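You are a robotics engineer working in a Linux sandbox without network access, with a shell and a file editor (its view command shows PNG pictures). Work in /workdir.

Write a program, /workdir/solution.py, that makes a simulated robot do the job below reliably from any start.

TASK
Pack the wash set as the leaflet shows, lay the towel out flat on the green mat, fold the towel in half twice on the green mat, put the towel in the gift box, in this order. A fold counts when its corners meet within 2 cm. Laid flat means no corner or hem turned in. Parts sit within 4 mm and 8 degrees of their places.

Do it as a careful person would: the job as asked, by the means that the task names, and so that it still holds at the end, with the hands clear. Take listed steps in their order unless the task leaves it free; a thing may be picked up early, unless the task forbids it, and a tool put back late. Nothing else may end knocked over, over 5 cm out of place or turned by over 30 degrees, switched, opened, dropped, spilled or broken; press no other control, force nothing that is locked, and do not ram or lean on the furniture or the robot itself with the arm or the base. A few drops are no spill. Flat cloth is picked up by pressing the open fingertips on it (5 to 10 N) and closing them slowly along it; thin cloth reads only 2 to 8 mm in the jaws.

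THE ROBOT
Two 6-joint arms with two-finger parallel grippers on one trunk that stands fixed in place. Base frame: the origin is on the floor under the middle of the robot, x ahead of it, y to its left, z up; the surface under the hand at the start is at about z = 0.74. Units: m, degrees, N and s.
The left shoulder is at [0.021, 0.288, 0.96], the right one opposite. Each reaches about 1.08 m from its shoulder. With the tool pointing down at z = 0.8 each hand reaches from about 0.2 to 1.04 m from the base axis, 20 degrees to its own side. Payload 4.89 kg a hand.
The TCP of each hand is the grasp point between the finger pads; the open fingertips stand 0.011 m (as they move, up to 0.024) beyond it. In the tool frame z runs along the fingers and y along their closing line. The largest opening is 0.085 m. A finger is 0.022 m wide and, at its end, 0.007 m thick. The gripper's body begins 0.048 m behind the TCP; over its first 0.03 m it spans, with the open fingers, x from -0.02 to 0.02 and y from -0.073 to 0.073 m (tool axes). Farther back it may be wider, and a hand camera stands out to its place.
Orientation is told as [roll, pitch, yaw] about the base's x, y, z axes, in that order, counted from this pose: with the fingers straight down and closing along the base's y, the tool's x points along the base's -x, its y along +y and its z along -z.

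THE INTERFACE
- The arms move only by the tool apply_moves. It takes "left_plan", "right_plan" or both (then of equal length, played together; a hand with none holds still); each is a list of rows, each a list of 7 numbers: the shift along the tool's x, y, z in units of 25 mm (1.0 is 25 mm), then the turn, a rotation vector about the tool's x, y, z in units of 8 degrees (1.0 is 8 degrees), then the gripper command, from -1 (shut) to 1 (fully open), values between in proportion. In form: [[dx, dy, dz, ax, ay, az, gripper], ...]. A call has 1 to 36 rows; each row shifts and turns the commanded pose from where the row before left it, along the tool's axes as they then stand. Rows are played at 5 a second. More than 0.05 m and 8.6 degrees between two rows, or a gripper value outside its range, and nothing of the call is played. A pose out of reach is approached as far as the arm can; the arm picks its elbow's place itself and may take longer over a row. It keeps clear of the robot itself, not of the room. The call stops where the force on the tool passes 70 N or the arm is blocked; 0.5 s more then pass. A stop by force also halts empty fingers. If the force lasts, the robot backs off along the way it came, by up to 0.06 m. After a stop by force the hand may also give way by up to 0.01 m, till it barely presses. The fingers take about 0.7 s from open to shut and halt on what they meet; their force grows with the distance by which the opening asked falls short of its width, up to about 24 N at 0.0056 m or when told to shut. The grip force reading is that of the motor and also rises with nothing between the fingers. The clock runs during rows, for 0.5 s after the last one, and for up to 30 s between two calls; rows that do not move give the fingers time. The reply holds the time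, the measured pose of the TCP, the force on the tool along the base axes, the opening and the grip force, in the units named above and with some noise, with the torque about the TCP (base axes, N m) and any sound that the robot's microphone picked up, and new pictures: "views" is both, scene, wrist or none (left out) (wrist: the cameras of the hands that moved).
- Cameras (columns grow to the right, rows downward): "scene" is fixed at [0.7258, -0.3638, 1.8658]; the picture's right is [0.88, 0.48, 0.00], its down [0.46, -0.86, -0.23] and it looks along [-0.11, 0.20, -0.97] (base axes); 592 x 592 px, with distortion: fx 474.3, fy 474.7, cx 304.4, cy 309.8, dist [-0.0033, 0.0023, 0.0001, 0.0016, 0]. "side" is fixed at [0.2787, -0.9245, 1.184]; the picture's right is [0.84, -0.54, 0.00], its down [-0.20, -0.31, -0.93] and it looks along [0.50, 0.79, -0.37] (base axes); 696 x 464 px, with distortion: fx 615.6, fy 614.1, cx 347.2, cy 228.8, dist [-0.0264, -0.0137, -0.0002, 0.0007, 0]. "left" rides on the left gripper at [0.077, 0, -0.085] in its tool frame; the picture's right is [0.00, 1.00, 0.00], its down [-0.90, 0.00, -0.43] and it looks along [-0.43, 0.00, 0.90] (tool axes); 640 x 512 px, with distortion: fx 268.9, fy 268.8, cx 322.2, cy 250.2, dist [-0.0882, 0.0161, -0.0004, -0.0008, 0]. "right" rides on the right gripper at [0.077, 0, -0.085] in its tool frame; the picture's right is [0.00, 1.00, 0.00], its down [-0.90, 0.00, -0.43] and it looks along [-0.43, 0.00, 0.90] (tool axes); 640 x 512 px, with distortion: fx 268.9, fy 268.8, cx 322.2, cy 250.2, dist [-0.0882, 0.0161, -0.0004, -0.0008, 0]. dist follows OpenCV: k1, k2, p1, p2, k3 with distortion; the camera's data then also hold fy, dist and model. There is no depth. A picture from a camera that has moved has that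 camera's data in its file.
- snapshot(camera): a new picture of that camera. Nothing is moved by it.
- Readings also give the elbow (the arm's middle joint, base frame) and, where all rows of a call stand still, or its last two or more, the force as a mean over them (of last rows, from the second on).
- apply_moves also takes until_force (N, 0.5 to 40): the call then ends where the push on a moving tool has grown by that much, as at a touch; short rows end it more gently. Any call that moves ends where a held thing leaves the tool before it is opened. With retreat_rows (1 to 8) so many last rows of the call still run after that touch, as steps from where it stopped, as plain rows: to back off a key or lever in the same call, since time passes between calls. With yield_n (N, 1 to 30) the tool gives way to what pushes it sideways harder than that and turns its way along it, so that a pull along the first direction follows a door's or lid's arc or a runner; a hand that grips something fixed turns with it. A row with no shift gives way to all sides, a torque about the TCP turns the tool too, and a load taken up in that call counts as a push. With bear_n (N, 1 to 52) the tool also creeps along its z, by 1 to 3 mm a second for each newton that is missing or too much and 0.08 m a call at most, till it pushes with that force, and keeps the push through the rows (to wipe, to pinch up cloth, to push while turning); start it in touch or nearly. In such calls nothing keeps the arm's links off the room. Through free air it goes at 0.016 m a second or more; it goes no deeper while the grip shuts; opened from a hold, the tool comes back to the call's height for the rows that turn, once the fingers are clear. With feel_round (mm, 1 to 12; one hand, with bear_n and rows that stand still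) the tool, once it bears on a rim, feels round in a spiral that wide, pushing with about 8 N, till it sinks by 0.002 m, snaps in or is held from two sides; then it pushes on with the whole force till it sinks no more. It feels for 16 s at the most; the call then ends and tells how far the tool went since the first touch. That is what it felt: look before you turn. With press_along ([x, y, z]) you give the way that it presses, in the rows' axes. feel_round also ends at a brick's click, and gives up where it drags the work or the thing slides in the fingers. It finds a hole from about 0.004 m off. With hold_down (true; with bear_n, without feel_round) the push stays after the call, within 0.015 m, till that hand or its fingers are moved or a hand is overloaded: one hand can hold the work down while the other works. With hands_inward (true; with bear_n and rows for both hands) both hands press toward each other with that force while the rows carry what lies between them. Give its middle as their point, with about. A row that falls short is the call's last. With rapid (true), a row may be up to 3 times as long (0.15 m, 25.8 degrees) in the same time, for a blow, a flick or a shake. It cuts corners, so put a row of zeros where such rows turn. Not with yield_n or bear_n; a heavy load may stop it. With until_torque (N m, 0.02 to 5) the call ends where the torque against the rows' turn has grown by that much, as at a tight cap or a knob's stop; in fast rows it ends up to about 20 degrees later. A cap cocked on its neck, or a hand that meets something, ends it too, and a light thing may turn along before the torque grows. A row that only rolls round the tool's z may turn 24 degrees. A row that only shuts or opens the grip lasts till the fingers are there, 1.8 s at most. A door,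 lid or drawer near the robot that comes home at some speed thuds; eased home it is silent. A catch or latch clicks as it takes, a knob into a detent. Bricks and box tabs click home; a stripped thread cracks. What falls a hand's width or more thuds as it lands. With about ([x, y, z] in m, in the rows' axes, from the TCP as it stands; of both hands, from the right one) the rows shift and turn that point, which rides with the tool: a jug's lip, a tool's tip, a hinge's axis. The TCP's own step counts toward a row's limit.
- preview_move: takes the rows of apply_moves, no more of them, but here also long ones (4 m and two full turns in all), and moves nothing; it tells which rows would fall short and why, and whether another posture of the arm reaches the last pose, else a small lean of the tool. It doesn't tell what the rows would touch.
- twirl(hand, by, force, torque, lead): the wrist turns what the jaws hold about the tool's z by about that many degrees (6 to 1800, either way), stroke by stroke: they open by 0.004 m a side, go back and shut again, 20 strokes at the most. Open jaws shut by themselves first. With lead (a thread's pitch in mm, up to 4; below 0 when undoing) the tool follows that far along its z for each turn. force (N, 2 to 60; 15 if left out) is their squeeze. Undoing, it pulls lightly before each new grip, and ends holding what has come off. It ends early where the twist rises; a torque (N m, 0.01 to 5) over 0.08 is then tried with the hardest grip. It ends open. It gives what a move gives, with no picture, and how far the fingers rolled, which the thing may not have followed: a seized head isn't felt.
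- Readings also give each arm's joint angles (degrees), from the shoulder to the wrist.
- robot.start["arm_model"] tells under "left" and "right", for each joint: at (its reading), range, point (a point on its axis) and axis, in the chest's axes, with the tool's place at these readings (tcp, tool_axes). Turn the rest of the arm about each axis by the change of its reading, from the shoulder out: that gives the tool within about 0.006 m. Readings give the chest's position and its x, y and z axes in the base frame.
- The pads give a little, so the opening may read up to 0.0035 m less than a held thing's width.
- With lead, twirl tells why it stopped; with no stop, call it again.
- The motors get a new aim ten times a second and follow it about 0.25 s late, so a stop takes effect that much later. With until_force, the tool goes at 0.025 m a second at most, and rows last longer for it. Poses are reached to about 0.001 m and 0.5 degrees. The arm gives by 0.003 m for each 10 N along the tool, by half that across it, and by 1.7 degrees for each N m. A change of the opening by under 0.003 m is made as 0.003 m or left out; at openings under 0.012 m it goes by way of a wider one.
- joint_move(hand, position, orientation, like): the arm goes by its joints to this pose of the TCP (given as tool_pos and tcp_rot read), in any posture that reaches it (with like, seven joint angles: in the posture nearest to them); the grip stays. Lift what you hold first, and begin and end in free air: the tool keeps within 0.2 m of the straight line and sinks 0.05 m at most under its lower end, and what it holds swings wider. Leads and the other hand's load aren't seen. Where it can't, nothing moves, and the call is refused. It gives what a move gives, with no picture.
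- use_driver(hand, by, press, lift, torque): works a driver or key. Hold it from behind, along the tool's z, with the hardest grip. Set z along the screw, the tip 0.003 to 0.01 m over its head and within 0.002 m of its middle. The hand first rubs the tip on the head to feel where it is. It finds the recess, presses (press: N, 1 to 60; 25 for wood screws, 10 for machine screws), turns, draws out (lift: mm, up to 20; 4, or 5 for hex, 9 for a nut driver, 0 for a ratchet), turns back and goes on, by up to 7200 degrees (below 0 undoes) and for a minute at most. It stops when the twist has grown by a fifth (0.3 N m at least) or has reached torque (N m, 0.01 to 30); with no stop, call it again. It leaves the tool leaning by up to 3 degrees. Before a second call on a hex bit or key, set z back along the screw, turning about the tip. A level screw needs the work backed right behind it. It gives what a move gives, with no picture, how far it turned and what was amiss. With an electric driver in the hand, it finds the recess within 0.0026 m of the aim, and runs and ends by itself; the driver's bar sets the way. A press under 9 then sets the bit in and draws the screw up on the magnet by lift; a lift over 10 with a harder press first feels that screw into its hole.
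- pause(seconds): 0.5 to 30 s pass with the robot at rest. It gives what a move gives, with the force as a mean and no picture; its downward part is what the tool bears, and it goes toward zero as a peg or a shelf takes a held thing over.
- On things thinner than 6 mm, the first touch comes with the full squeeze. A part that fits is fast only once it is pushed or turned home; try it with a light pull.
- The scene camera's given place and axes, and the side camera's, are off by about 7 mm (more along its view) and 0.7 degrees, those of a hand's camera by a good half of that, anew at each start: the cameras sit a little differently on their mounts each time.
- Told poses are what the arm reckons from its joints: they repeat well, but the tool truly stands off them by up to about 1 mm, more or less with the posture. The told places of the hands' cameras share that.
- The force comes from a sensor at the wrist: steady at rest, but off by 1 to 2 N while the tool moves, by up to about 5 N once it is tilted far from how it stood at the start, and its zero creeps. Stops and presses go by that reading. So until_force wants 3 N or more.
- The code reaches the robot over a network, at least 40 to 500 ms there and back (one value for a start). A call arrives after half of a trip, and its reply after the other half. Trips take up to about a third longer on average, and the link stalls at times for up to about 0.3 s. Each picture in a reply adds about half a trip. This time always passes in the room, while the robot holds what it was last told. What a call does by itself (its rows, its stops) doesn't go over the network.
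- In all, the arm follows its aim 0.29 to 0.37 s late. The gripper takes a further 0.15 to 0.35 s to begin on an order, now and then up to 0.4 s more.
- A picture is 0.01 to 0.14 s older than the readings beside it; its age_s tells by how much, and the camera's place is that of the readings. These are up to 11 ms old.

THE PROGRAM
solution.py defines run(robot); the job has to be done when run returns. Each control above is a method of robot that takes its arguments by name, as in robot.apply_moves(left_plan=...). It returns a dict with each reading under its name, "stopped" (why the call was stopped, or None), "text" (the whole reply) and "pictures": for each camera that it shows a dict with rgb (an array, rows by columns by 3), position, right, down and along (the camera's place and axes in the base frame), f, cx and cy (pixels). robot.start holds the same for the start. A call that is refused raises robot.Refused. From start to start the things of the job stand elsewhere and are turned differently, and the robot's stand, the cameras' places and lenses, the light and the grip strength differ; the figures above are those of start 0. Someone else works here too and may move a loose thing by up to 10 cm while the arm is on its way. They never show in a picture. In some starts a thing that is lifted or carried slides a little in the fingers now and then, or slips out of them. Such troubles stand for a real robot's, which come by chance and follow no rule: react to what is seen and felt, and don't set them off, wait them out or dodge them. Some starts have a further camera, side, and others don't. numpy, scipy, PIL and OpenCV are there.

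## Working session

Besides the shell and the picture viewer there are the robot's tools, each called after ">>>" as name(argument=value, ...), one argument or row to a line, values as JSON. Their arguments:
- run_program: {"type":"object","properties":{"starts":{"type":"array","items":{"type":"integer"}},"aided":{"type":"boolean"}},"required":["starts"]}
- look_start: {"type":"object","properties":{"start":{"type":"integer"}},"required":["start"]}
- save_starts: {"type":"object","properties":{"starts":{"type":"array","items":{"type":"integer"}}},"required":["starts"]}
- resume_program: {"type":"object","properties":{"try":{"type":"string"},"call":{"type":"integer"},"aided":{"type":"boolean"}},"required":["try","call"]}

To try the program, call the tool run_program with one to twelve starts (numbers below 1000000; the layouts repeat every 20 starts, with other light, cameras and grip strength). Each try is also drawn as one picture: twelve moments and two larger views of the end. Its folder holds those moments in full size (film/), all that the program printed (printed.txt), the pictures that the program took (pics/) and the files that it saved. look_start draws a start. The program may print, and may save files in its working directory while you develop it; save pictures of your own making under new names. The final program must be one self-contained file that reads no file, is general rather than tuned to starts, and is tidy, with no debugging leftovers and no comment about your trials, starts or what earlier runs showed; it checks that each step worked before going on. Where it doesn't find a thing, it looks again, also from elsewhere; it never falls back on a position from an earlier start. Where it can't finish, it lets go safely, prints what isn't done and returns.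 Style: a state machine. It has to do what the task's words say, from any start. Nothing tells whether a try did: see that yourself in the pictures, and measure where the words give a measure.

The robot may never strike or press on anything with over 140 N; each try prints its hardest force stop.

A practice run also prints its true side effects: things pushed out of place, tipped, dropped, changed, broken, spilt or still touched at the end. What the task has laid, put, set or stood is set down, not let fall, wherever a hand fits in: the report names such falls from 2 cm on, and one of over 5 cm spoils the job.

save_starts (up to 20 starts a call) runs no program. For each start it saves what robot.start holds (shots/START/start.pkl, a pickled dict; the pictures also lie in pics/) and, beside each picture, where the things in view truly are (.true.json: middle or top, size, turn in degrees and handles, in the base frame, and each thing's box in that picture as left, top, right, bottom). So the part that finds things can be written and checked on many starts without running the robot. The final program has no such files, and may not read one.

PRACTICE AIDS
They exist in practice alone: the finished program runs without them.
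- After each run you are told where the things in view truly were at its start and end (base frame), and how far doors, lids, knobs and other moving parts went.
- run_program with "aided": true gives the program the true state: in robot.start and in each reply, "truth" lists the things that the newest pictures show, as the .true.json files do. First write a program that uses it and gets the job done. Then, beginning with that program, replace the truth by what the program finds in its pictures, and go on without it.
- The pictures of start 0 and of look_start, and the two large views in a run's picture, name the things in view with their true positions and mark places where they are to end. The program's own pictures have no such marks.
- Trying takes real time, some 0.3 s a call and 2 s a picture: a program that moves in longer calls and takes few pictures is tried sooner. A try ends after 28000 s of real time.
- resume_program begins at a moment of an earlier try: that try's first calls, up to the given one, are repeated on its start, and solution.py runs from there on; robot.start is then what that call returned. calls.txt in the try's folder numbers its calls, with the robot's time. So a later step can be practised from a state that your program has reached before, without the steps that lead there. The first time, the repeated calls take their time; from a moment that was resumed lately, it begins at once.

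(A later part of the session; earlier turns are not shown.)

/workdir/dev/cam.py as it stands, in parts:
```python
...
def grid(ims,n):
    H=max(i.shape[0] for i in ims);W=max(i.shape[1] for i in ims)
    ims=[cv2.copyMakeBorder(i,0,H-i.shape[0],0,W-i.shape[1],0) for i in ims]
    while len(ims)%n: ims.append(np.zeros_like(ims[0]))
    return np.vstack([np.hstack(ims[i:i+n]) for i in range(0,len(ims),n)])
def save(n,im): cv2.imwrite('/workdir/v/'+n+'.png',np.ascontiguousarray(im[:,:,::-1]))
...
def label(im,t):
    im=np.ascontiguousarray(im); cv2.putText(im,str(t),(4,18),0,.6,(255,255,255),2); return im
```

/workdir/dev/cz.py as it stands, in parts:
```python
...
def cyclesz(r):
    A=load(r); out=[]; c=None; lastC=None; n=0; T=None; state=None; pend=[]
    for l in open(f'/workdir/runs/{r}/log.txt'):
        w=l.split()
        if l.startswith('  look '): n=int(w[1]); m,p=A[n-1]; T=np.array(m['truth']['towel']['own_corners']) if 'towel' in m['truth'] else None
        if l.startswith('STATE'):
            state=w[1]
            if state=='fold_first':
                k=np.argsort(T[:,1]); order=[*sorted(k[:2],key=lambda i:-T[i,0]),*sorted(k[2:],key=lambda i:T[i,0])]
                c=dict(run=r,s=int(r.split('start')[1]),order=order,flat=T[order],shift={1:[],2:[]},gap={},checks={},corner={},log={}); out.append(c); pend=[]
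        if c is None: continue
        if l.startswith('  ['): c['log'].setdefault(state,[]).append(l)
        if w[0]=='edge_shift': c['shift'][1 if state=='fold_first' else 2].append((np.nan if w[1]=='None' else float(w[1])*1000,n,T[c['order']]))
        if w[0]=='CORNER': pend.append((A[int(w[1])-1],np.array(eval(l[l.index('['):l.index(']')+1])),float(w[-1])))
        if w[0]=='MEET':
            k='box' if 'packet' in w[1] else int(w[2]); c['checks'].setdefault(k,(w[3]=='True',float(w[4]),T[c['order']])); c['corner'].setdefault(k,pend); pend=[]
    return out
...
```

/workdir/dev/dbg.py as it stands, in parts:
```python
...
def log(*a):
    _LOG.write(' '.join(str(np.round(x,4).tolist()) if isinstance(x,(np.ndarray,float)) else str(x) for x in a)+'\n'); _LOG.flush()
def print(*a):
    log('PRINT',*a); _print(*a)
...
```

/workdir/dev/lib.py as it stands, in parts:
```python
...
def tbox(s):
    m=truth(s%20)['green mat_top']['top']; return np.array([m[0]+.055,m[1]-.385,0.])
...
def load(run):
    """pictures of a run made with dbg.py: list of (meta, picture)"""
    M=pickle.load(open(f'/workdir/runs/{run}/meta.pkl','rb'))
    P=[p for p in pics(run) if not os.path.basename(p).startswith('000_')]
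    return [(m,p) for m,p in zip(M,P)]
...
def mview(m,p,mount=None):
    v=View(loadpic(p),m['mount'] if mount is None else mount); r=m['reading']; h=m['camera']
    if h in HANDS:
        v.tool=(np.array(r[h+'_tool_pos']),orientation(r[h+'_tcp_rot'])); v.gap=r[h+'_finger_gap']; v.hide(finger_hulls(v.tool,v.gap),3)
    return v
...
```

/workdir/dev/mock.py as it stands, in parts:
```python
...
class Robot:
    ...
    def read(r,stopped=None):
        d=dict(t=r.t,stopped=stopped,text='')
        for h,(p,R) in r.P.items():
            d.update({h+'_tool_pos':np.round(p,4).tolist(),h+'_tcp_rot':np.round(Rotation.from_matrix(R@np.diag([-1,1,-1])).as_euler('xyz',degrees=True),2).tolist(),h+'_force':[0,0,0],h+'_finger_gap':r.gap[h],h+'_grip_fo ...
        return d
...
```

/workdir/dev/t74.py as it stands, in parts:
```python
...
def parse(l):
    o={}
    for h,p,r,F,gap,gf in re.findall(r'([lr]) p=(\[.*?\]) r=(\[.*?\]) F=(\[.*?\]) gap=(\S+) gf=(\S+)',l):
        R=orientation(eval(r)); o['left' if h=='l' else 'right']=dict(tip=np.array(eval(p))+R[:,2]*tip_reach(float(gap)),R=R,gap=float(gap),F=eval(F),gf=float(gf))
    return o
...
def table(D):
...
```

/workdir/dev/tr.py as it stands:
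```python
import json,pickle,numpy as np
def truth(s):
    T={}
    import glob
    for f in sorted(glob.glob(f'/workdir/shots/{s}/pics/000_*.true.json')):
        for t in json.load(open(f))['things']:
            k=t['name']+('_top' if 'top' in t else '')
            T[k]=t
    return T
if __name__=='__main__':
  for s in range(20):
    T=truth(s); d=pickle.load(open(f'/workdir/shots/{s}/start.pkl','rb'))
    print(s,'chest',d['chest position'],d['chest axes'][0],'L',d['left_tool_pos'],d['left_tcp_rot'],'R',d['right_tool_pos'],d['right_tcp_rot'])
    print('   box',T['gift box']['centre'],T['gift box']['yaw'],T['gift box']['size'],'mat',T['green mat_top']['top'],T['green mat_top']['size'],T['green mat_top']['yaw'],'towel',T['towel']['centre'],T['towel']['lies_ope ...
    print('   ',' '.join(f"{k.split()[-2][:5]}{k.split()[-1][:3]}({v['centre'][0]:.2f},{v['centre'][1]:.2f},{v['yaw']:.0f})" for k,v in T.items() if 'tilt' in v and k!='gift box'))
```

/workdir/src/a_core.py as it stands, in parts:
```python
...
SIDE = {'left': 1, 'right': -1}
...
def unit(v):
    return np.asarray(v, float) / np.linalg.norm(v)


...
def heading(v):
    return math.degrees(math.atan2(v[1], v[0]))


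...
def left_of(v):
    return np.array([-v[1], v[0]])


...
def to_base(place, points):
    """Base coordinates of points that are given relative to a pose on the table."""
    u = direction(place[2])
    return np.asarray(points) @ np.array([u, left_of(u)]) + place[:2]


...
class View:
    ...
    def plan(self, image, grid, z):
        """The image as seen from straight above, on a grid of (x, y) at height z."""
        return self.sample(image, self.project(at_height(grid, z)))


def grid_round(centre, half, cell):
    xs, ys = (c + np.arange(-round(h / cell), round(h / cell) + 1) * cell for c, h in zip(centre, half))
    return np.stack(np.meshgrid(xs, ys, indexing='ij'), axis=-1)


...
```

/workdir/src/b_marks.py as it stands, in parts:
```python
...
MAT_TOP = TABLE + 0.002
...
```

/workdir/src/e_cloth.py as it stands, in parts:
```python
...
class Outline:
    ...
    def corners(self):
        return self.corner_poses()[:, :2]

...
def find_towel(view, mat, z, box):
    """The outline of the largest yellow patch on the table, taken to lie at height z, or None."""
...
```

```bash
cd /workdir/dev; python3 cy.py 027 seq 114; cp ../v/a.png ../v/s114a.png; python3 cy.py 027 seq 114 56; cp ../v/a.png ../v/s114b.png; cd ..; sed -n 225,256p src/g_towel.py
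```

```text
                           for hand, (xy, yaw) in ends.items()}, **pace)
        way = 0.048 + width / 2
        self.arms.move(leg(0, 0), leg(0, 0, rows=3), leg(way / 2, 0, speed=0.05), leg(way, 0, speed=0.05),
                       leg(way - 0.01, 0.06, speed=0.12))

    def drag(self):
        """Pulls the heap open over the mat by its rightmost corner; lifts it first if that way is too short."""
        count = self.attempt('pull the towel open', 30)
        towel = self.towel
        corners = sorted(towel.vertices(), key=lambda corner: towel.points[corner[0], 1] - min(corner[1], 90) / 900)
        holds = [Hold(towel.points[i] + 0.002 * towel.inward(i), towel.inward(i), jaws_along(towel.inward(i), 0))
                 for i, angle in corners if angle > 55 or count < 2]
        holds = [hold for hold in holds if self.handy({'left': hold})]
        if not holds or count % 4 == 3:
            return self.unfold
        hold = holds[count // 4 % len(holds)]
        if self.pinch({'left': hold}):
            start = self.tips('left')
            path = [(start - 0.02 * hold.inward, 0.765, hold.yaw)]
            route = [(0.07, 0.0, 0.765, 0), (-0.035, -0.115, 0.76, -35), (-0.05, -0.13, 0.75, -35)]
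            self.spreads = 0
            if to_local(self.mat, start)[1] < 0.0 or count > 1:
                path = [(start, 0.9, hold.yaw)]
                route = [(0.04, 0.15, 1.13, 0), (0.07, 0.28, 1.13, 0), (0.07, 0.17, 0.92, 0)] + route
            path += [(to_base(self.mat, (x, y)), z, yaw) for x, y, z, yaw in route]
            self.arms.go('left', *[poised('left', xy, z, tool(yaw)) for xy, z, yaw in path], speed=0.15)
            self.let_go(['left'])
        return self.judge_towel

    def near_holds(self, right, left):
        """Holds for both hands at the ends of a hem that faces the robot."""
        along = unit(left - right)
```

View /workdir/v/s114a.png

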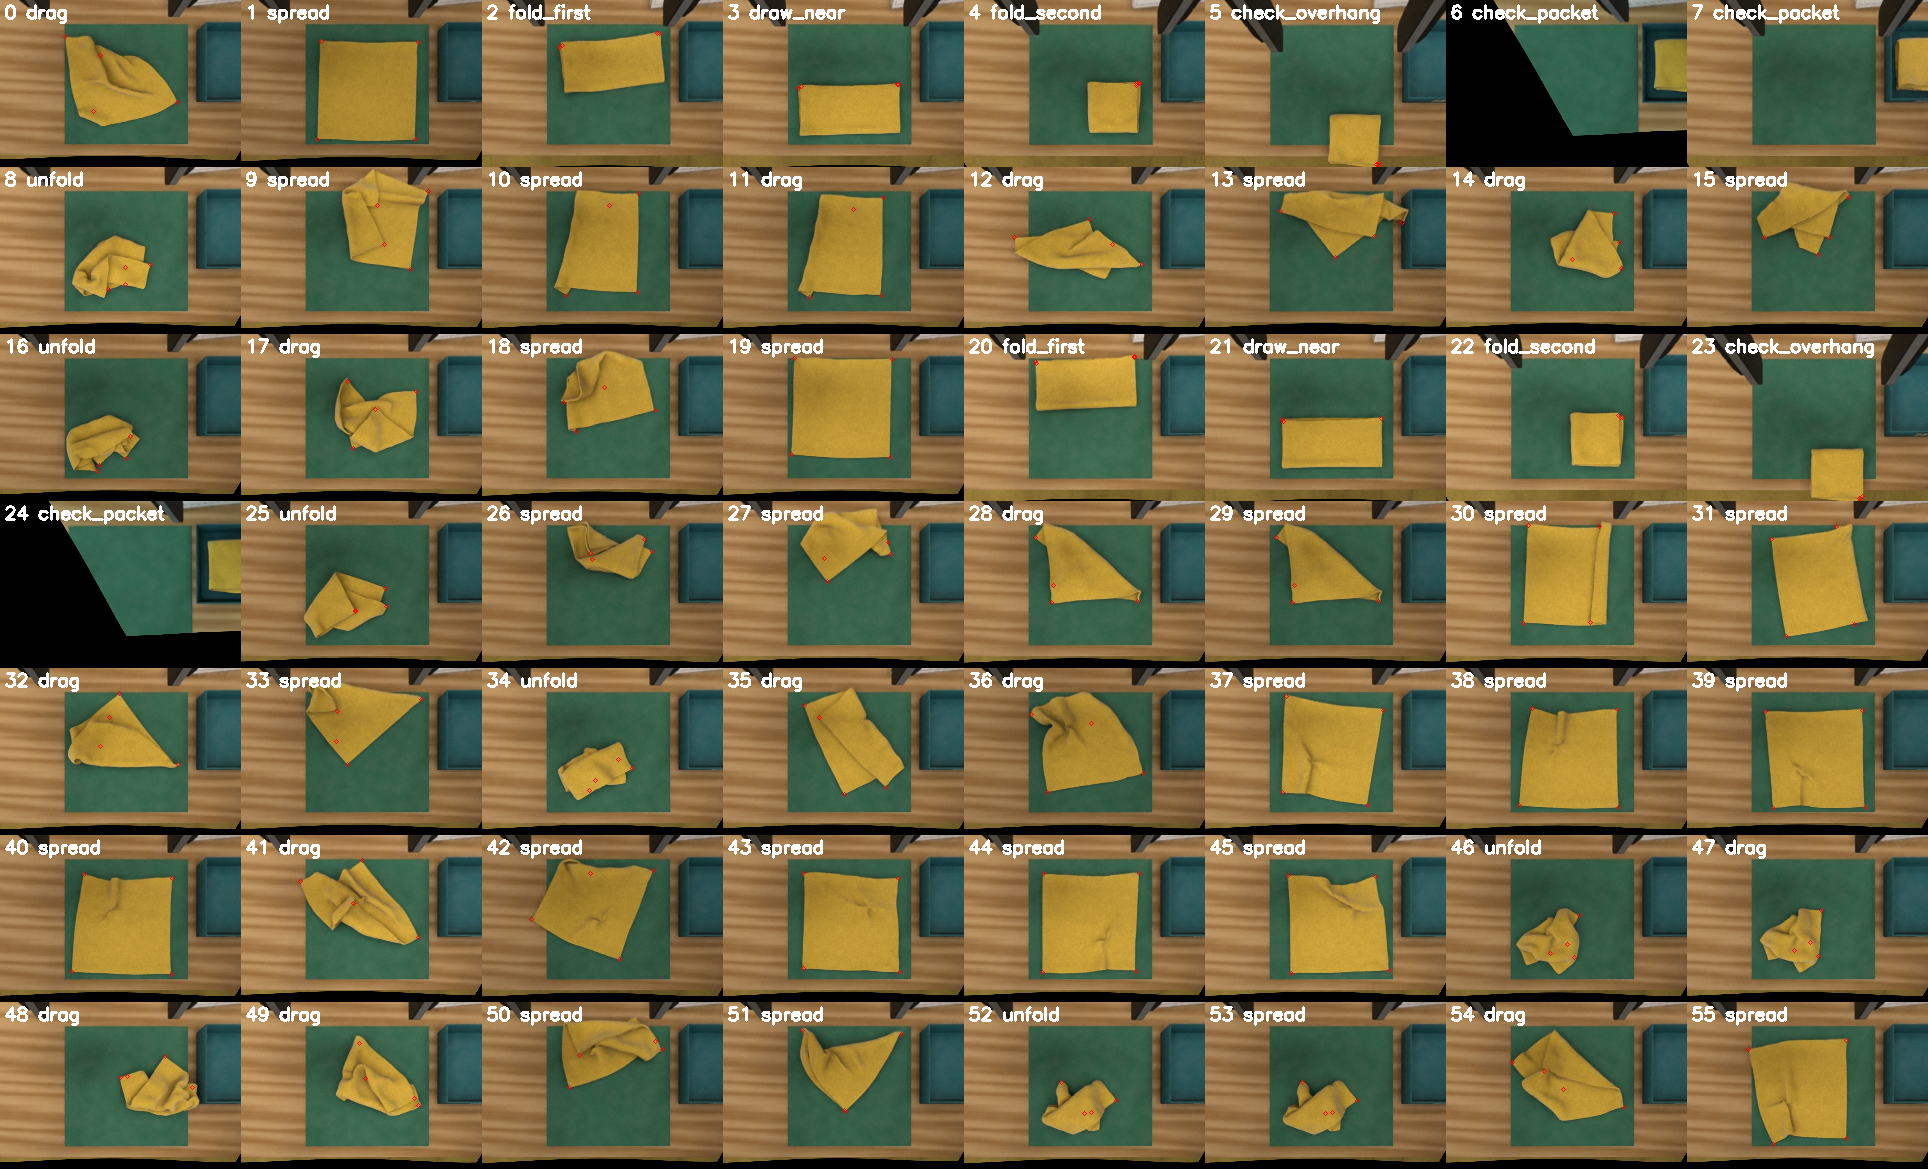

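View /workdir/v/s114b.png

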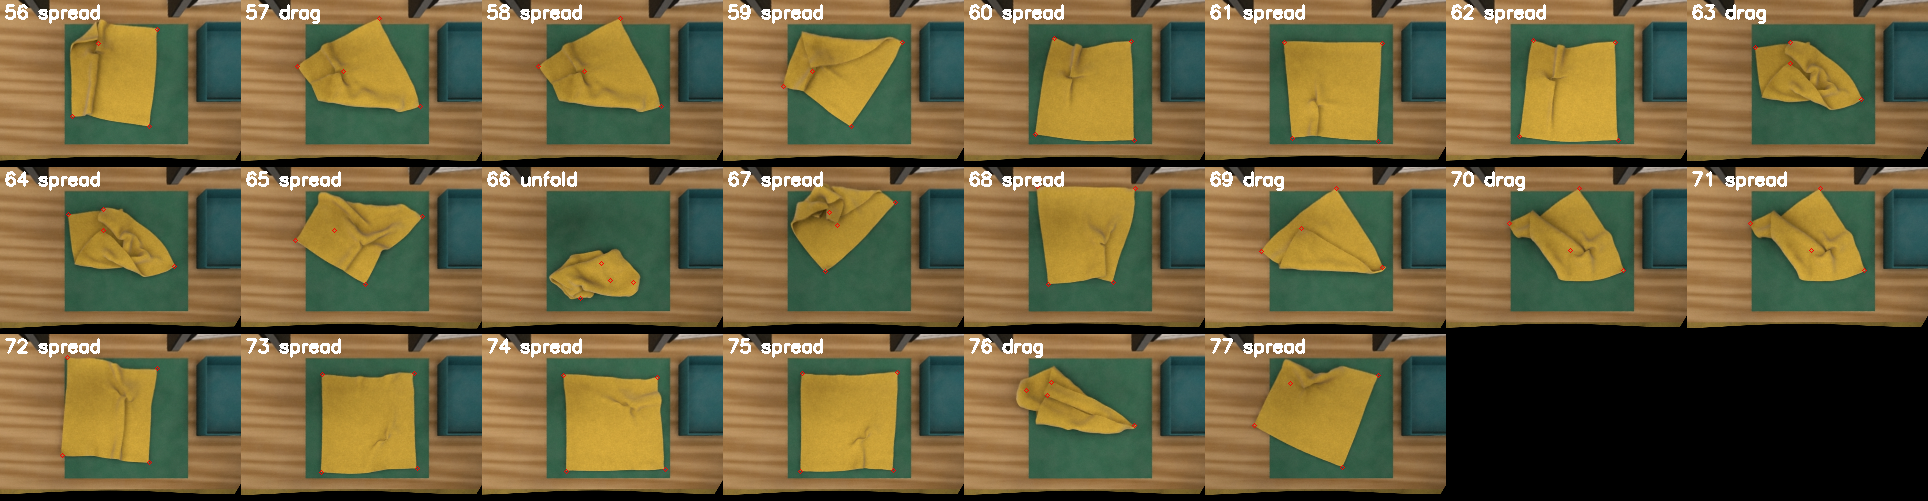

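```bash
cd /workdir; cat > dev/t80.py <<'E'
from lib import *
import re
for r in sys.argv[1:]:
    L=open(f'/workdir/runs/{r}/log.txt').read().split('\n'); st='';lo=None;i=0
    for l in L:
        if l.startswith('STATE'): 
            n=l.split()[1]
            if n!='judge_towel': st=n
        if l.startswith('   towel'): lo=l.split()[-1]
        if l.startswith('    outline'):
            a=l.split(None,2); sides=eval(a[2][:a[2].index(']')+1])
            if float(a[1])>.8: print(i,st,lo,a[1],np.round(np.array(sides)/.3,2))
            i+=1
E
cd dev; python3 t80.py 027_start114; python3 - <<'E'
import pickle
m=pickle.load(open('/workdir/runs/027_start114/meta.pkl','rb'))
print(m[-1]['truth']['towel'])
E
```

```text
2 spread 1.0 0.994 [0.99 0.99 1.   0.99]
20 spread 1.0 1.002 [1.   0.99 0.96 0.99]
31 spread 0.85 0.844 [1.01 0.84 0.98 0.84]
32 spread 0.84 0.828 [0.99 0.82 0.99 0.83]
38 spread 0.92 0.915 [0.98 1.   0.98 0.87]
39 spread 0.94 0.935 [0.99 0.86 0.99 1.  ]
40 spread 0.95 0.94 [0.98 0.99 0.97 0.92]
41 spread 0.95 0.937 [0.97 0.9  0.99 1.  ]
44 spread 0.95 0.93 [0.95 0.96 0.96 0.98]
45 spread 0.97 0.947 [0.98 0.96 0.99 0.94]
46 spread 0.9 0.908 [0.96 0.89 0.98 0.99]
56 spread 0.92 0.896 [1.   1.   0.98 0.74]
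61 spread 0.91 0.904 [1.   0.79 0.99 1.  ]
62 spread 0.92 0.917 [0.99 1.   0.97 0.86]
63 spread 0.91 0.908 [0.99 0.84 0.98 0.99]
69 spread 0.84 0.828 [0.94 0.98 0.96 0.65]
73 spread 0.88 0.869 [0.94 0.91 0.98 0.89]
74 spread 0.94 0.925 [0.96 0.92 0.98 0.96]
75 spread 0.93 0.929 [0.93 0.96 0.97 0.99]
76 spread 0.95 0.943 [0.99 0.97 0.98 0.93]
78 spread 0.84 0.841 [0.98 0.95 0.75 0.98]
{'name': 'towel', 'centre': [0.856, 0.051, 0.748], 'corners': [[0.983, 0.138, 0.765], [0.796, 0.239, 0.75], [0.672, -0.027, 0.748], [0.946, -0.134, 0.748]], 'top_z': 0.777, 'own_corners': [[0.796, 0.239, 0.75], [0.923, 0.131, 0.745], [0.946, -0.134, 0.748], [0.672, -0.027, 0.748]], 'lies_open': 0.84}
```

```bash
cd /workdir/dev; cat cz.py; python3 cz.py 027 2>&1 | tail -70
```

```text
"""fold cycles from logs with corner checks: cz.py RUN -> /tmp/cz.pkl, prints table"""
from cy import *
import re
def cyclesz(r):
    A=load(r); out=[]; c=None; lastC=None; n=0; T=None; state=None; pend=[]
    for l in open(f'/workdir/runs/{r}/log.txt'):
        w=l.split()
        if l.startswith('  look '): n=int(w[1]); m,p=A[n-1]; T=np.array(m['truth']['towel']['own_corners']) if 'towel' in m['truth'] else None
        if l.startswith('STATE'):
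            state=w[1]
            if state=='fold_first':
                k=np.argsort(T[:,1]); order=[*sorted(k[:2],key=lambda i:-T[i,0]),*sorted(k[2:],key=lambda i:T[i,0])]
                c=dict(run=r,s=int(r.split('start')[1]),order=order,flat=T[order],shift={1:[],2:[]},gap={},checks={},corner={},log={}); out.append(c); pend=[]
        if c is None: continue
        if l.startswith('  ['): c['log'].setdefault(state,[]).append(l)
        if w[0]=='edge_shift': c['shift'][1 if state=='fold_first' else 2].append((np.nan if w[1]=='None' else float(w[1])*1000,n,T[c['order']]))
        if w[0]=='CORNER': pend.append((A[int(w[1])-1],np.array(eval(l[l.index('['):l.index(']')+1])),float(w[-1])))
        if w[0]=='MEET':
            k='box' if 'packet' in w[1] else int(w[2]); c['checks'].setdefault(k,(w[3]=='True',float(w[4]),T[c['order']])); c['corner'].setdefault(k,pend); pend=[]
    return out
if __name__=='__main__':
    D=[c for k in sys.argv[1:] for r in sorted(runs_of(k),key=lambda r:int(r.split('start')[1])) for c in cyclesz(r)]
    pickle.dump(D,open('/tmp/cz.pkl','wb'))
    for c in D:
        line=f"{c['s']:3d}"
        if 1 in c['checks']: ok,e,C=c['checks'][1]; C=C[:,:2]; line+=f" L {mm(C[2]-C[3]):7} R {mm(C[1]-C[0]):7} est {e:2.0f}{'' if ok else '!'}"
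        if 2 in c['checks']: ok,e,C=c['checks'][2]; line+=f" |F2 {mm(C[1:,:2]-C[0,:2])} ={spread(C):.0f} est {e:.0f}{'' if ok else '!'}"
        if 'box' in c['checks']: ok,e,C=c['checks']['box']; line+=f" |box {mm(to_local(np.array([0,0,-90]),C[1:]-C[0]))} ={spread(C):.0f} est {e:.0f}{'' if ok else '!'}"
        print(line)
105 L 4,-12   R -5,-5   est 14 |F2 -3,-5 6,-10 2,-8 =12 est 6 |box -3,-13 7,-12 6,-8 =14 est 4
105 L -2,-8   R -6,-6   est 10 |F2 -7,-5 -11,-9 -4,7 =17 est 17 |box -6,-7 -8,-7 0,10 =19 est 18
107 L -8,-5   R -8,-2   est 13 |F2 -8,-2 -8,-2 2,9 =15 est 15 |box -7,-8 -8,-9 3,5 =18 est 18
107 L -11,-8  R -9,-3   est 15 |F2 -9,-3 -16,-6 -1,7 =20 est 21!
107 L -11,-7  R -10,1   est 14 |F2 -10,1 -7,0 4,11 =17 est 17 |box -9,-6 -9,-7 5,9 =21 est 20!
107 L -12,-5  R -7,-2   est 14 |F2 -6,-3 -18,-10 -2,4 =21 est 21!
107 L -8,-8   R -6,-4   est 13 |F2 -6,-4 -14,-4 -2,8 =17 est 17 |box -7,-7 -14,-6 -2,9 =19 est 19
108 L -1,-10  R -4,3    est 11 |F2 -3,2 -2,0 1,5 =6 est 6 |box -1,-1 -1,-3 6,10 =15 est 14
108 L -8,-3   R -1,0    est 11 |F2 -1,1 -7,-11 4,2 =17 est 17 |box -2,-1 -6,-10 7,6 =21 est 3
109 L -1,-4   R -6,-2   est  8 |F2 -6,-2 -4,-2 0,7 =11 est 10 |box -7,-6 -4,-6 1,5 =14 est 12
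109 L -5,-7   R -11,-3  est 13 |F2 -10,-3 -3,1 5,13 =22 est 22!
109 L 16,-12  R 9,-7    est 20!
109 L -6,-7   R -5,0    est 10 |F2 -6,3 -9,-5 2,13 =21 est 22!
109 L -69,-78 R 16,-5   est  2 |F2 15,-8 -49,62 17,11 =95 est 42!
109 L 2,-7    R -6,-2   est  9 |F2 -7,-3 -3,-1 -2,8 =12 est 11 |box -9,-7 -6,-5 0,9 =18 est 3
110 L 12,-9   R 0,-2    est 16 |F2 0,-2 -4,-8 -11,1 =11 est 12 |box 2,-7 0,-10 -2,2 =12 est 13
110
110 L 11,-6   R 8,-3    est 15 |F2 10,-4 4,-11 -2,7 =19 est 22!
110 L 3,-7    R 7,-1    est 10 |F2 8,-2 3,-7 4,10 =17 est 20!
110 L 6,-13   R -4,-5   est 15 |F2 -2,-5 -8,-7 -14,4 =15 est 15 |box -1,-9 -4,-10 -8,1 =12 est 12
111 L -6,-10  R -7,0    est 14 |F2 -8,1 -2,5 3,14 =17 est 18!
111 L 3,-6    R 6,0     est  7 |F2 6,1 4,-8 3,9 =17 est 43!
111 L -7,-8   R -19,-3  est 21!
111 L -10,-7  R -6,-1   est 13 |F2 -2,3 -14,-6 0,14 =24 est 23!
111 L -4,-8   R -14,-7  est 17 |F2 -12,-6 -12,-2 -7,8 =15 est 16 |box -10,-7 -8,-4 0,8 =18 est 16
111 L 3,-6    R 17,0    est  9 |F2 17,0 11,-7 12,9 =17 est 16 |box 18,-1 13,-4 16,13 =21 est 18
113 L -10,-8  R -9,-1   est 15 |F2 -10,-2 -9,-3 0,3 =11 est 12 |box -9,-4 -10,-6 4,7 =19 est 18
113 L 0,-9    R 2,-1    est  9 |F2 2,-1 -3,-21 4,-6 =21 est 17 |box 3,-4 -2,-23 6,-9 =23 est 17
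114 L 6,-9    R -1,-4   est 12 |F2 0,-5 -1,-9 -8,0 =11 est 12 |box 3,-6 1,-9 0,3 =12 est 14
114 L -7,-3   R -1,1    est  9 |F2 0,1 -1,-7 6,7 =16 est 16 |box 1,-3 -1,-8 10,8 =19 est 19!
115 L 5,-14   R -6,-8   est 16 |F2 -5,-8 -9,-12 -16,-7 =17 est 12 |box -3,-15 -4,-14 -7,-8 =15 est 8
115 L -14,-7  R 0,0     est 19!
115 L -5,-6   R -1,-1   est 10 |F2 0,-1 -4,-5 4,11 =18 est 18!
115 L -12,-6  R -2,-3   est 16 |F2 -3,-3 -15,-8 1,7 =22 est 22!
115 L 3,-14   R -16,-7  est 18!
115 L 6,-11   R -8,-8   est 13 |F2 -6,-8 -10,-14 -17,-7 =18 est 18 |box 0,-2 -4,-10 -9,-4 =11 est 11
116 L 2,-9    R -5,-1   est 11 |F2 -5,-1 3,5 2,11 =14 est 14 |box -6,-6 3,1 4,8 =17 est 17
116 L 6,-11   R -1,-5   est 12 |F2 0,-4 -4,-11 -3,5 =16 est 17 |box 1,-5 2,-6 2,9 =15 est 15
117 L 0,-11   R -11,-6  est 13 |F2 -11,-7 1,-9 1,-5 =13 est 3 |box -11,-12 2,-9 5,-3 =18 est 20!
117 L 4,-6    R -1,-4   est 10 |F2 -2,-5 -2,-9 -7,4 =14 est 14 |box -1,-9 1,-9 0,3 =12 est 12
117 L -2,-8   R -6,-6   est 10 |F2 -4,-4 -6,-7 1,9 =17 est 18!
117 L 0,-9    R -5,-7   est 10 |F2 -6,-6 -1,-2 -1,4 =11 est 11 |box -7,-13 -1,-5 2,2 =17 est 17
126 L -5,-10  R -1,1    est 12 |F2 -1,1 -6,0 0,10 =12 est 11 |box -1,-4 -6,-5 2,8 =15 est 15
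126 L 10,-8   R 9,-3    est 14 |F2 11,-2 9,-5 1,11 =18 est 20!
126 L 8,-8    R -6,-5   est 12 |F2 -4,-5 -8,-4 -13,6 =14 est 15 |box -4,-10 -6,-9 -6,6 =16 est 17
```

```bash
cd /workdir/dev; cat t74.py; echo ------; cat t75.py; echo -----; cat t76.py; echo ----; cat lib.py; ls -la g_towel* ; ls ../runs/026_start92
```

```text
from cy import *
import re
np.set_printoptions(suppress=True,linewidth=170,precision=2)
def parse(l):
    o={}
    for h,p,r,F,gap,gf in re.findall(r'([lr]) p=(\[.*?\]) r=(\[.*?\]) F=(\[.*?\]) gap=(\S+) gf=(\S+)',l):
        R=orientation(eval(r)); o['left' if h=='l' else 'right']=dict(tip=np.array(eval(p))+R[:,2]*tip_reach(float(gap)),R=R,gap=float(gap),F=eval(F),gf=float(gf))
    return o
def reg(name,X,y,names):
    ok=np.isfinite(X).all(1)&np.isfinite(y); X,y=X[ok],y[ok]; A=np.c_[np.ones(len(y)),X-X.mean(0)]; b=np.linalg.lstsq(A,y,rcond=None)[0]; res=y-A@b; s=np.sqrt(res@res/(len(y)-A.shape[1]))
    se=s*np.sqrt(np.diag(np.linalg.inv(A.T@A)))
    print(name,'n',len(y),'mean %.1f sd %.1f -> %.1f'%(y.mean(),y.std(),s),' '.join(f'{n}({m:.1f}±{d:.1f}): {x:.2f}±{e:.2f}' for n,m,d,x,e in zip(names,X.mean(0),X.std(0),b[1:],se[1:])))
def table(D):
  R=[]
  for c in D:
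    if 1 not in c['checks']: continue
    lg=c['log']['fold_first']; L=[l for l in lg if l.startswith('  [convey')]
    if len(L)<2: continue
    g=parse(L[0]); e=parse(L[1]); pn=parse([l for l in lg if l.startswith('  [gather')][-1]); hv=parse(lg[0]); C=c['checks'][1][2]; F=c['flat']
    dn=[parse(l) for l in c['log'].get('draw_near',[])]
    out=-left_of(unit((C[3]-C[0])[:2])); o0=-left_of(unit((F[3]-F[0])[:2]))
    for h,t,b in(('right',1,0),('left',2,3)):
        d=(C[t]-C[b])[:2]*1000; nh=-left_of(unit((F[2]-F[1])[:2]))
        R.append(dict(run=int(c['run'][:3]),s=c['s'],left=h=='left',gap=g[h]['gap']*1e3,gap0=pn[h]['gap']*1e3,gape=e[h]['gap']*1e3,gf=g[h]['gf'],zero=hv[h]['F'][2]-np.mean([hv[k]['F'][2] for k in HANDS]),Fz=pn[h]['F'][2]-hv[h]['F'][2],
          empty=np.mean([x[h]['gap'] for x in dn[1:]])*1e3 if dn else np.nan,aim=(F[b,:2]-e[h]['tip'][:2])@o0*1e3,ins=(pn[h]['tip'][:2]-F[t,:2])@o0*1e3,iny=abs((pn[h]['tip'][:2]-F[t,:2])@left_of(o0))*1e3,
          side=(F[b]-F[t])[:2]@o0*1e3,zt=F[t,2]*1e3-742,zb=F[b,2]*1e3-742,skew=wrap(heading(nh)-heading(o0))*SIDE[h],yaw=heading(o0)*SIDE[h],shear=(F[b]-F[t])[:2]@left_of(o0)*1e3*SIDE[h],lean=np.degrees(np.arccos(-e[h]['R'][2,2])),ze=e[h]['tip'][2]*1e3-742,zp=pn[h]['tip'][2]*1e3-742,
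          nx=F[t,0]*1e3-truth(c['s']%20)['green mat_top']['top'][0]*1e3,dx=d@out,dy=d@left_of(out)))
  return R
if __name__=='__main__':
  R=table(pickle.load(open('/tmp/cz.pkl','rb'))); pickle.dump(R,open('/tmp/R.pkl','wb'))
  K='s gap gape gf empty zero Fz aim ins iny side zt skew lean ze zp nx dx'.split()
  for left in(0,1):
    print(' '.join('%5s'%k for k in K))
    for r in R:
        if r['left']==left: print(' '.join('%5.1f'%r[k] if k!='s' else '%5d'%r[k] for k in K))
------
from t74 import *
R=[r for r in pickle.load(open('/tmp/R.pkl','rb')) if abs(r['dx'])<40]
gm={}
for r in R: gm[r['s']]=max(gm.get(r['s'],0),r['gf'])
for r in R: r['weak']=float(r['gf']<.6*gm[r['s']]); r['gmax']=gm[r['s']]
for nm,S in(('R',[r for r in R if not r['left']]),('L',[r for r in R if r['left']]),('all',R)):
    col=lambda *k:np.array([[float(r[x]) for x in k] for r in S]); y=col('dx')[:,0]
    for K in('aim gap','aim gap gf','aim gap gf ins','aim gap gf ins side zt lean Fz left iny','aim gap weak gmax ins side zt skew shear nx left'):
        K=[k for k in K.split() if nm=='all' or k!='left']; reg(nm,col(*K),y,K)
-----
from t74 import *
import warnings; warnings.simplefilter('ignore')
D=[c for c in pickle.load(open('/tmp/cz.pkl','rb')) if c['run'][:3]=='026']; R=[]
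for c in D:
    t=table([c])
    if not t: continue
    A=load(c['run']); n=c['shift'][1][0][1]; i=n-1
    while not(A[i][0]['tag'] in('Tspread','Tdrag','Tunfold','Tfold_first') and A[i][0]['reading']['left_tool_pos'][2]>1): i-=1
    mat=np.array([*truth(c['s']%20)['green mat_top']['top'][:2],0]); O=find_towel(mview(*A[i]),mat,MAT_TOP+.003,tbox(c['s'])); sd=O.sides()*1e3; K=O.corners(); F=c['flat']; o0=-left_of(unit((F[3]-F[0])[:2]))
    for j,r in enumerate(t):
        r['shift']=c['shift'][1][j][0]; r['tshift']=(c['shift'][1][j][2]-F)[3*j,:2]@o0*1e3; r['oside']=sd[2*j]; r['efar']=(K[1+j]-F[3*j,:2])@o0*1e3; r['enear']=(K[3*j]-F[1+j,:2])@o0*1e3
        r['oshift']=t[1-j].get('shift',c['shift'][1][1-j][0])
        r['lead']=r['dx']+r['aim']; r['need']=r['dx']+40-r['shift']+np.clip(4*(r['gap']-4.8),-8,8); R.append(r)
pickle.dump(R,open('/tmp/R26.pkl','wb'))
for nm,S in(('R',[r for r in R if not r['left']]),('L',[r for r in R if r['left']]),('all',R)):
    col=lambda *k:np.array([[float(r[x]) for x in k] for r in S])
    for Y,K in(('need','gap left'),('need','shift left'),('need','shift gap left'),('need','shift gap gf left'),('need','shift gap gf oside oshift left'),('need','shift gap gf oside efar enear zt left'),('lead','tshift gap gf ins side zt left')):
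        K=[k for k in K.split() if nm=='all' or k!='left']; reg(nm+' '+Y,col(*K),col(Y)[:,0],K)
----
import sys,os,glob,pickle,json,time
sys.path.insert(0,'/workdir/dev')
for _f in sorted(glob.glob('/workdir/src/[a-g]_*.py')): exec(compile(open(_f).read(),_f,'exec'))
from cam import start,loadpic,pics,grid,label,save,ortho
from tr import truth
TN={'mug':'tooth mug','shampoo':'shampoo bottle','shower gel':'shower gel bottle','toothpaste':'toothpaste tube','toothbrush':'travel toothbrush','soap':'guest soap','floss':'floss pack'}
def tbox(s):
    m=truth(s%20)['green mat_top']['top']; return np.array([m[0]+.055,m[1]-.385,0.])
def tplaces(s):
    T=truth(s%20); return {n:np.array([*T[k]['centre'][:2],T[k]['yaw']]) for n,k in TN.items() if k in T}
def load(run):
    """pictures of a run made with dbg.py: list of (meta, picture)"""
    M=pickle.load(open(f'/workdir/runs/{run}/meta.pkl','rb'))
    P=[p for p in pics(run) if not os.path.basename(p).startswith('000_')]
    return [(m,p) for m,p in zip(M,P)]
def ttp(m,n): t=m['truth'][TN[n]]; return np.array([*t['centre'][:2],t['yaw']])
def mview(m,p,mount=None):
    v=View(loadpic(p),m['mount'] if mount is None else mount); r=m['reading']; h=m['camera']
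    if h in HANDS:
        v.tool=(np.array(r[h+'_tool_pos']),orientation(r[h+'_tcp_rot'])); v.gap=r[h+'_finger_gap']; v.hide(finger_hulls(v.tool,v.gap),3)
    return v
def overlay(v,item,pose,size=270,zoom=2,col=(255,0,0)):
    P,N=outline_of(item,pose,v); uv=v.project(pose[0]+P@pose[1].T); c=v.project(pose[0]+pose[1][:,2]*item.height*.6)
    o=c-size/2/zoom; M=np.array([[zoom,0,-o[0]*zoom],[0,zoom,-o[1]*zoom]],float)
    im=cv2.warpAffine(v.rgb,M,(size,size),flags=cv2.INTER_CUBIC)
    for q in ((uv-o)*zoom)[::2]:
        x,y=np.round(q).astype(int)
        if 0<=x<size and 0<=y<size: im[y,x]=col
    return im
def recal(r):
    f=f'/tmp/cal_{r}.pkl'
    if not os.path.exists(f):
        L=load(r); V=[View(loadpic(p)) for m,p in L if m['tag']=='run:cal' and m['camera']=='right']
        pickle.dump(fit_mark(V,insert_mark(POCKETS),tbox(int(r.split('start')[1])),(.009,.006,.004,.002,.002),True),open(f,'wb'))
    return pickle.load(open(f,'rb'))
def runs_of(k): return sorted(os.path.basename(d) for d in glob.glob(f'/workdir/runs/{k}_*'))
def white_of(r):
    L=load(r); box,mount,_=recal(r); v=View(loadpic([p for m,p in L if m['tag']=='run:cal'][3]),mount)
    return chroma(np.median(v.plan(v.rgb,grid_round(box[:2]+[.03,-.11],(.008,.04),.002),INSERT_TOP).reshape(-1,3),0))
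-rw-r--r-- 1 agent agent 15026 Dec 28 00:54 g_towel_014.py
-rw-r--r-- 1 agent agent 19096 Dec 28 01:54 g_towel_016.py
-rw-r--r-- 1 agent agent 24721 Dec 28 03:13 g_towel_018.py
-rw-r--r-- 1 agent agent 25422 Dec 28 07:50 g_towel_024.py
calls.txt
film
film.png
log.txt
meta.pkl
pics
printed.txt
solution.py
texts.txt
```

```bash
cd /workdir/dev; grep -n "def fold_over" -A62 ../runs/026_start92/solution.py | head -100; grep -n "def fold_second" -A16 ../runs/026_start92/solution.py; python3 cz.py 026 027 >/dev/null; python3 t74.py >/dev/null; python3 t76.py
```

```text
1607:    def fold_over(self, holds, opposite, outward, height):
1608-        """Carries the pinched edge in an arc to points on the opposite edge and strokes it out there.
1609-
1610-        If a hand loses the cloth on the way, the edge is laid back where it was.
1611-        """
1612-        arms, layers = self.arms, 2 ** (self.folded + 1)
1613-        start = {hand: self.tips(hand) for hand in holds}
1614-        goals = {hand: opposite[hand] - (LEAD + DRAWN) * outward for hand in holds}
1615-        yaws = {hand: jaws_along(outward, hold.yaw) for hand, hold in holds.items()}
1616-
1617-        def leg(share, rise):
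1618-            return step(**{hand: poised(hand, start[hand] + share * (goals[hand] - start[hand]),
1619-                                        MAT_TOP + layers * LAYER + CLEAR + rise * height,
1620-                                        tool(hold.yaw + share * (yaws[hand] - hold.yaw)))
1621-                           for hand, hold in holds.items()}, speed=0.12)
1622-        carried = self.convey(*[leg(*station) for station in ARC[:4]])
1623-        for hand in holds if carried else ():
1624-            shift = edge_shift(arms.look(hand), opposite[hand], outward, self.cloth_top())
1625-            if shift is not None:
1626-                goals[hand] = opposite[hand] + (shift - LEAD) * outward
1627-            if layers == 2:
1628-                # The thicker the pinch, the more hem is rolled up in it.
1629-                goals[hand] -= outward * np.clip(4 * (arms.gap(hand) - 0.0048), -0.008, 0.008)
1630-        if carried and self.convey(*[leg(*station) for station in ARC[4:]]):
1631-            self.stroke_out({hand: (goals[hand], yaws[hand]) for hand in holds}, outward, layers)
1632-            self.folded += 1
1633-        else:
1634-            arms.move(leg(0.25, 0.6), leg(0, 0))
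1635-            self.stroke_out({hand: (start[hand], hold.yaw) for hand, hold in holds.items()}, -outward, layers // 2)
1636-
1637-    def fold_first(self):
1638-        """Folds the near hem onto the far one with both hands."""
1639-        self.attempt('fold the towel', 12)
1640-        near_right, far_right, far_left, near_left = self.towel.corners()
1641-        holds = self.near_holds(near_right, near_left)
1642-        if self.pinch(holds):
1643-            along = unit(far_left - far_right)
1644-            half = np.linalg.norm(self.tips('left') - self.tips('right')) / 2
1645-            opposite = {hand: (far_left + far_right) / 2 + (SIDE[hand] * half - 0.006) * along for hand in HANDS}
1646-            self.fold_over(holds, opposite, -left_of(along), 0.08)
1647-        return self.judge_towel
1648-
1649-    def draw_near(self):
1650-        """Slides the halved towel toward the robot with both hands, so that they can work on it upright."""
1651-        self.attempt('slide the towel nearer', 12)
1652-        arms = self.arms
1653-        near_right, _, _, near_left = self.towel.corners()
1654-        along = unit(near_left - near_right)
1655-        spots = {hand: (near_right + near_left) / 2 + 0.1 * SIDE[hand] * along - 0.035 * left_of(along) for hand in HANDS}
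1656-        self.hover(**{hand: poised(hand, spots[hand], 0.82, tool()) for hand in HANDS})
1657-        arms.move(step(**{hand: poised(hand, spots[hand], MAT_TOP + 2 * LAYER + CLEAR, tool()) for hand in HANDS},
1658-                       speed=0.1))
1659-        rest, plans = [0, 0, 0, 0, 0, 0, -1], {}
1660-        for hand in HANDS:
1661-            way = at_height(to_base(self.mat, (-0.115, 0.1 * SIDE[hand])) - spots[hand], 0.0) @ arms.aim[hand][1]
1662-            plans[hand] = [rest] * 5 + [[*(way / 12 / 0.025), 0, 0, 0, -1]] * 12 + [rest]
1663-        arms.play(plans, bear_n=3.5 + self.force_zero)
1664-        arms.move(step(**{hand: (arms.aim[hand][0] + 0.07 * UP, None, None) for hand in HANDS}, speed=0.12))
1665-        return self.judge_towel
1666-
1667-    def fold_second(self):
1668-        """Folds the left end onto the right one with the left hand."""
1669-        self.attempt('fold the towel again', 12)
1667:    def fold_second(self):
1668-        """Folds the left end onto the right one with the left hand."""
1669-        self.attempt('fold the towel again', 12)
1670-        near_right, far_right, far_left, near_left = self.towel.corners()
1671-        outward = unit(far_right + near_right - far_left - near_left)
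1672-        point = self.towel.edge(far_left + 0.05 * unit(near_left - far_left), outward)
1673-        holds = {'left': Hold(point, outward, jaws_along(outward, 0))}
1674-        self.turned = False
1675-        if self.pinch(holds):
1676-            opposite = self.towel.edge(far_right + 0.046 * unit(near_right - far_right), -outward)
1677-            self.fold_over(holds, {'left': opposite}, outward, 0.06)
1678-        return self.judge_towel
1679-
1680-    def slide(self, goal, spin=0.0):
1681-        """Presses the open left hand on the towel's middle and slides that to the goal, turning it on the way."""
1682-        arms, middle, width = self.arms, self.towel.middle, 0.075
1683-        yaw = self.mat[2] - spin
R need n 48 mean 45.5 sd 9.9 -> 8.9 gap(5.2±1.2): 3.89±1.07
R need n 48 mean 45.5 sd 9.9 -> 6.0 shift(-13.2±4.0): -1.98±0.22
R need n 48 mean 45.5 sd 9.9 -> 4.6 shift(-13.2±4.0): -1.88±0.17 gap(5.2±1.2): 3.23±0.55
R need n 48 mean 45.5 sd 9.9 -> 4.5 shift(-13.2±4.0): -1.84±0.17 gap(5.2±1.2): 3.89±0.67 gf(20.4±13.1): 0.10±0.06
R need n 48 mean 45.5 sd 9.9 -> 4.6 shift(-13.2±4.0): -1.85±0.21 gap(5.2±1.2): 3.95±0.70 gf(20.4±13.1): 0.10±0.06 oside(295.2±2.7): -0.06±0.31 oshift(-11.8±3.1): 0.20±0.22
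R need n 48 mean 45.5 sd 9.9 -> 4.3 shift(-13.2±4.0): -1.77±0.20 gap(5.2±1.2): 4.22±0.80 gf(20.4±13.1): 0.15±0.07 oside(295.2±2.7): 0.20±0.33 efar(1.6±2.0): 0.48±0.49 enear(0.1±1.6): 0.22±0.61 zt(5.1±2.7): 0.53±0.30
R lead n 57 mean 42.4 sd 10.0 -> 4.2 tshift(-14.7±4.1): -2.02±0.19 gap(5.0±1.2): 3.53±0.70 gf(21.3±13.1): 0.11±0.06 ins(19.2±1.7): 1.40±0.42 side(293.5±2.9): -0.37±0.29 zt(5.4±2.7): 0.36±0.25
L need n 57 mean 48.8 sd 7.5 -> 6.9 gap(4.9±0.8): 4.01±1.10
L need n 57 mean 48.8 sd 7.5 -> 4.7 shift(-12.2±3.3): -1.80±0.19
L need n 57 mean 48.8 sd 7.5 -> 4.1 shift(-12.2±3.3): -1.68±0.17 gap(4.9±0.8): 2.93±0.66
L need n 57 mean 48.8 sd 7.5 -> 4.1 shift(-12.2±3.3): -1.66±0.17 gap(4.9±0.8): 3.40±0.97 gf(24.7±12.3): 0.04±0.06
L need n 48 mean 48.0 sd 7.0 -> 4.2 shift(-11.8±3.1): -1.58±0.23 gap(4.9±0.8): 3.64±1.01 gf(23.7±12.5): 0.08±0.07 oside(296.8±2.6): -0.13±0.29 oshift(-13.2±4.0): -0.29±0.16
L need n 57 mean 48.8 sd 7.5 -> 3.5 shift(-12.2±3.3): -1.65±0.17 gap(4.9±0.8): 2.75±0.86 gf(24.7±12.3): 0.04±0.06 oside(296.9±2.5): -0.26±0.26 efar(2.1±2.4): 0.48±0.27 enear(-0.2±1.4): 0.92±0.45 zt(4.5±2.5): 0.34±0.21
L lead n 57 mean 47.0 sd 7.0 -> 3.1 tshift(-15.0±3.1): -1.96±0.16 gap(4.9±0.8): 1.66±0.78 gf(24.7±12.3): -0.01±0.05 ins(19.2±1.6): 0.64±0.27 side(294.6±2.5): -0.28±0.21 zt(4.5±2.5): 0.24±0.19
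all need n 105 mean 47.3 sd 8.9 -> 7.8 gap(5.0±1.0): 3.94±0.75 left(0.5±0.5): 4.62±1.55
all need n 105 mean 47.3 sd 8.9 -> 5.4 shift(-12.7±3.7): -1.90±0.14 left(0.5±0.5): 5.34±1.06
all need n 105 mean 47.3 sd 8.9 -> 4.3 shift(-12.7±3.7): -1.79±0.12 gap(5.0±1.0): 3.12±0.42 left(0.5±0.5): 6.27±0.86
all need n 105 mean 47.3 sd 8.9 -> 4.3 shift(-12.7±3.7): -1.76±0.12 gap(5.0±1.0): 3.74±0.54 gf(22.7±12.8): 0.08±0.04 left(0.5±0.5): 6.11±0.86
all need n 96 mean 46.7 sd 8.7 -> 4.4 shift(-12.5±3.7): -1.77±0.15 gap(5.1±1.1): 3.71±0.56 gf(22.1±12.9): 0.08±0.05 oside(296.0±2.7): -0.13±0.21 oshift(-12.5±3.7): -0.11±0.13 left(0.5±0.5): 6.01±1.07
all need n 105 mean 47.3 sd 8.9 -> 3.9 shift(-12.7±3.7): -1.75±0.13 gap(5.0±1.0): 3.42±0.53 gf(22.7±12.8): 0.08±0.04 oside(296.1±2.7): -0.11±0.20 efar(1.9±2.2): 0.41±0.24 enear(-0.0±1.5): 0.69±0.35 zt(4.8±2.6): 0.36±0.17 left(0.5±0.5): 6.48±0.87
all lead n 114 mean 44.7 sd 9.0 -> 3.7 tshift(-14.8±3.6): -1.93±0.12 gap(5.0±1.0): 3.21±0.50 gf(23.0±12.8): 0.08±0.04 ins(19.2±1.7): 0.94±0.24 side(294.0±2.8): -0.25±0.18 zt(5.0±2.6): 0.29±0.15 left(0.5±0.5): 4.88±0.72/workdir/dev/t74.py:26: RuntimeWarning: invalid value encountered in arccos
  side=(F[b]-F[t])[:2]@o0*1e3,zt=F[t,2]*1e3-742,zb=F[b,2]*1e3-742,skew=wrap(heading(nh)-heading(o0))*SIDE[h],yaw=heading(o0)*SIDE[h],shear=(F[b]-F[t])[:2]@left_of(o0)*1e3*SIDE[h],lean=np.degrees(np.arccos(-e[h]['R'][2,2])),ze=e[h]['tip'][2]*1e3-742,zp=pn[h]['tip'][2]*1e3-742,
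```

```bash
cd /workdir/dev; cat > t81.py <<'E'
from t74 import *
import warnings; warnings.simplefilter('ignore')
D=[c for c in pickle.load(open('/tmp/cz.pkl','rb')) if c['run'][:3]=='026']; tiles=[]; S=[]
for c in D:
    t=table([c])
    if not t: continue
    A=load(c['run']); n=c['shift'][1][0][1]; i=n-1
    while not(A[i][0]['tag'] in('Tspread','Tdrag','Tunfold','Tfold_first') and A[i][0]['reading']['left_tool_pos'][2]>1): i-=1
    mat=np.array([*truth(c['s']%20)['green mat_top']['top'][:2],0]); O=find_towel(mview(*A[i]),mat,MAT_TOP+.003,tbox(c['s'])); K=O.corners()
    pn=parse([l for l in c['log']['fold_first'] if l.startswith('  [gather')][-1]); half=np.linalg.norm((pn['left']['tip']-pn['right']['tip'])[:2])/2
    along=unit(K[2]-K[1]); out=-left_of(along); F=c['flat']; o0=-left_of(unit((F[3]-F[0])[:2]))
    for j,h in enumerate(('right','left')):
        sh,n,T=c['shift'][1][j]; m,p=A[n-1]; assert m['camera']==h
        opp=(K[1]+K[2])/2+(SIDE[h]*half-.006)*along
        ts=(T-F)[3*j,:2]@o0*1e3
        S.append(dict(t[j],m=m,p=p,opp=opp,out=out,shift=sh,tshift=ts,hand=h,need=t[j]['dx']+(40-sh if np.isfinite(sh) else np.nan)+np.clip(4*(t[j]['gap']-4.8),-8,8),
           used=(opp-parse([l for l in c['log']['fold_first'] if l.startswith('  [convey')][1])[h]['tip'][:2])@out*1e3))
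        if not np.isfinite(sh) or len(S)%9==0:
            v=mview(m,p); g=to_base(np.array([*opp,heading(out)]),grid_round((0,0),(.05,.05),.0005))[::-1,::-1]; im=np.ascontiguousarray(v.plan(v.rgb,g,MAT_TOP+.003))
            cv2.rectangle(im,(90,44),(110,156),(255,0,0)); im[v.plan(v.hidden,g,MAT_TOP+.003)>0]//=2
            tiles.append(label(im,f'{h[0]} {sh:.0f} {ts:.0f}'))
pickle.dump(S,open('/tmp/S26.pkl','wb')); save('a',grid(tiles,7))
E
python3 t81.py
```

```text
(no output)
```

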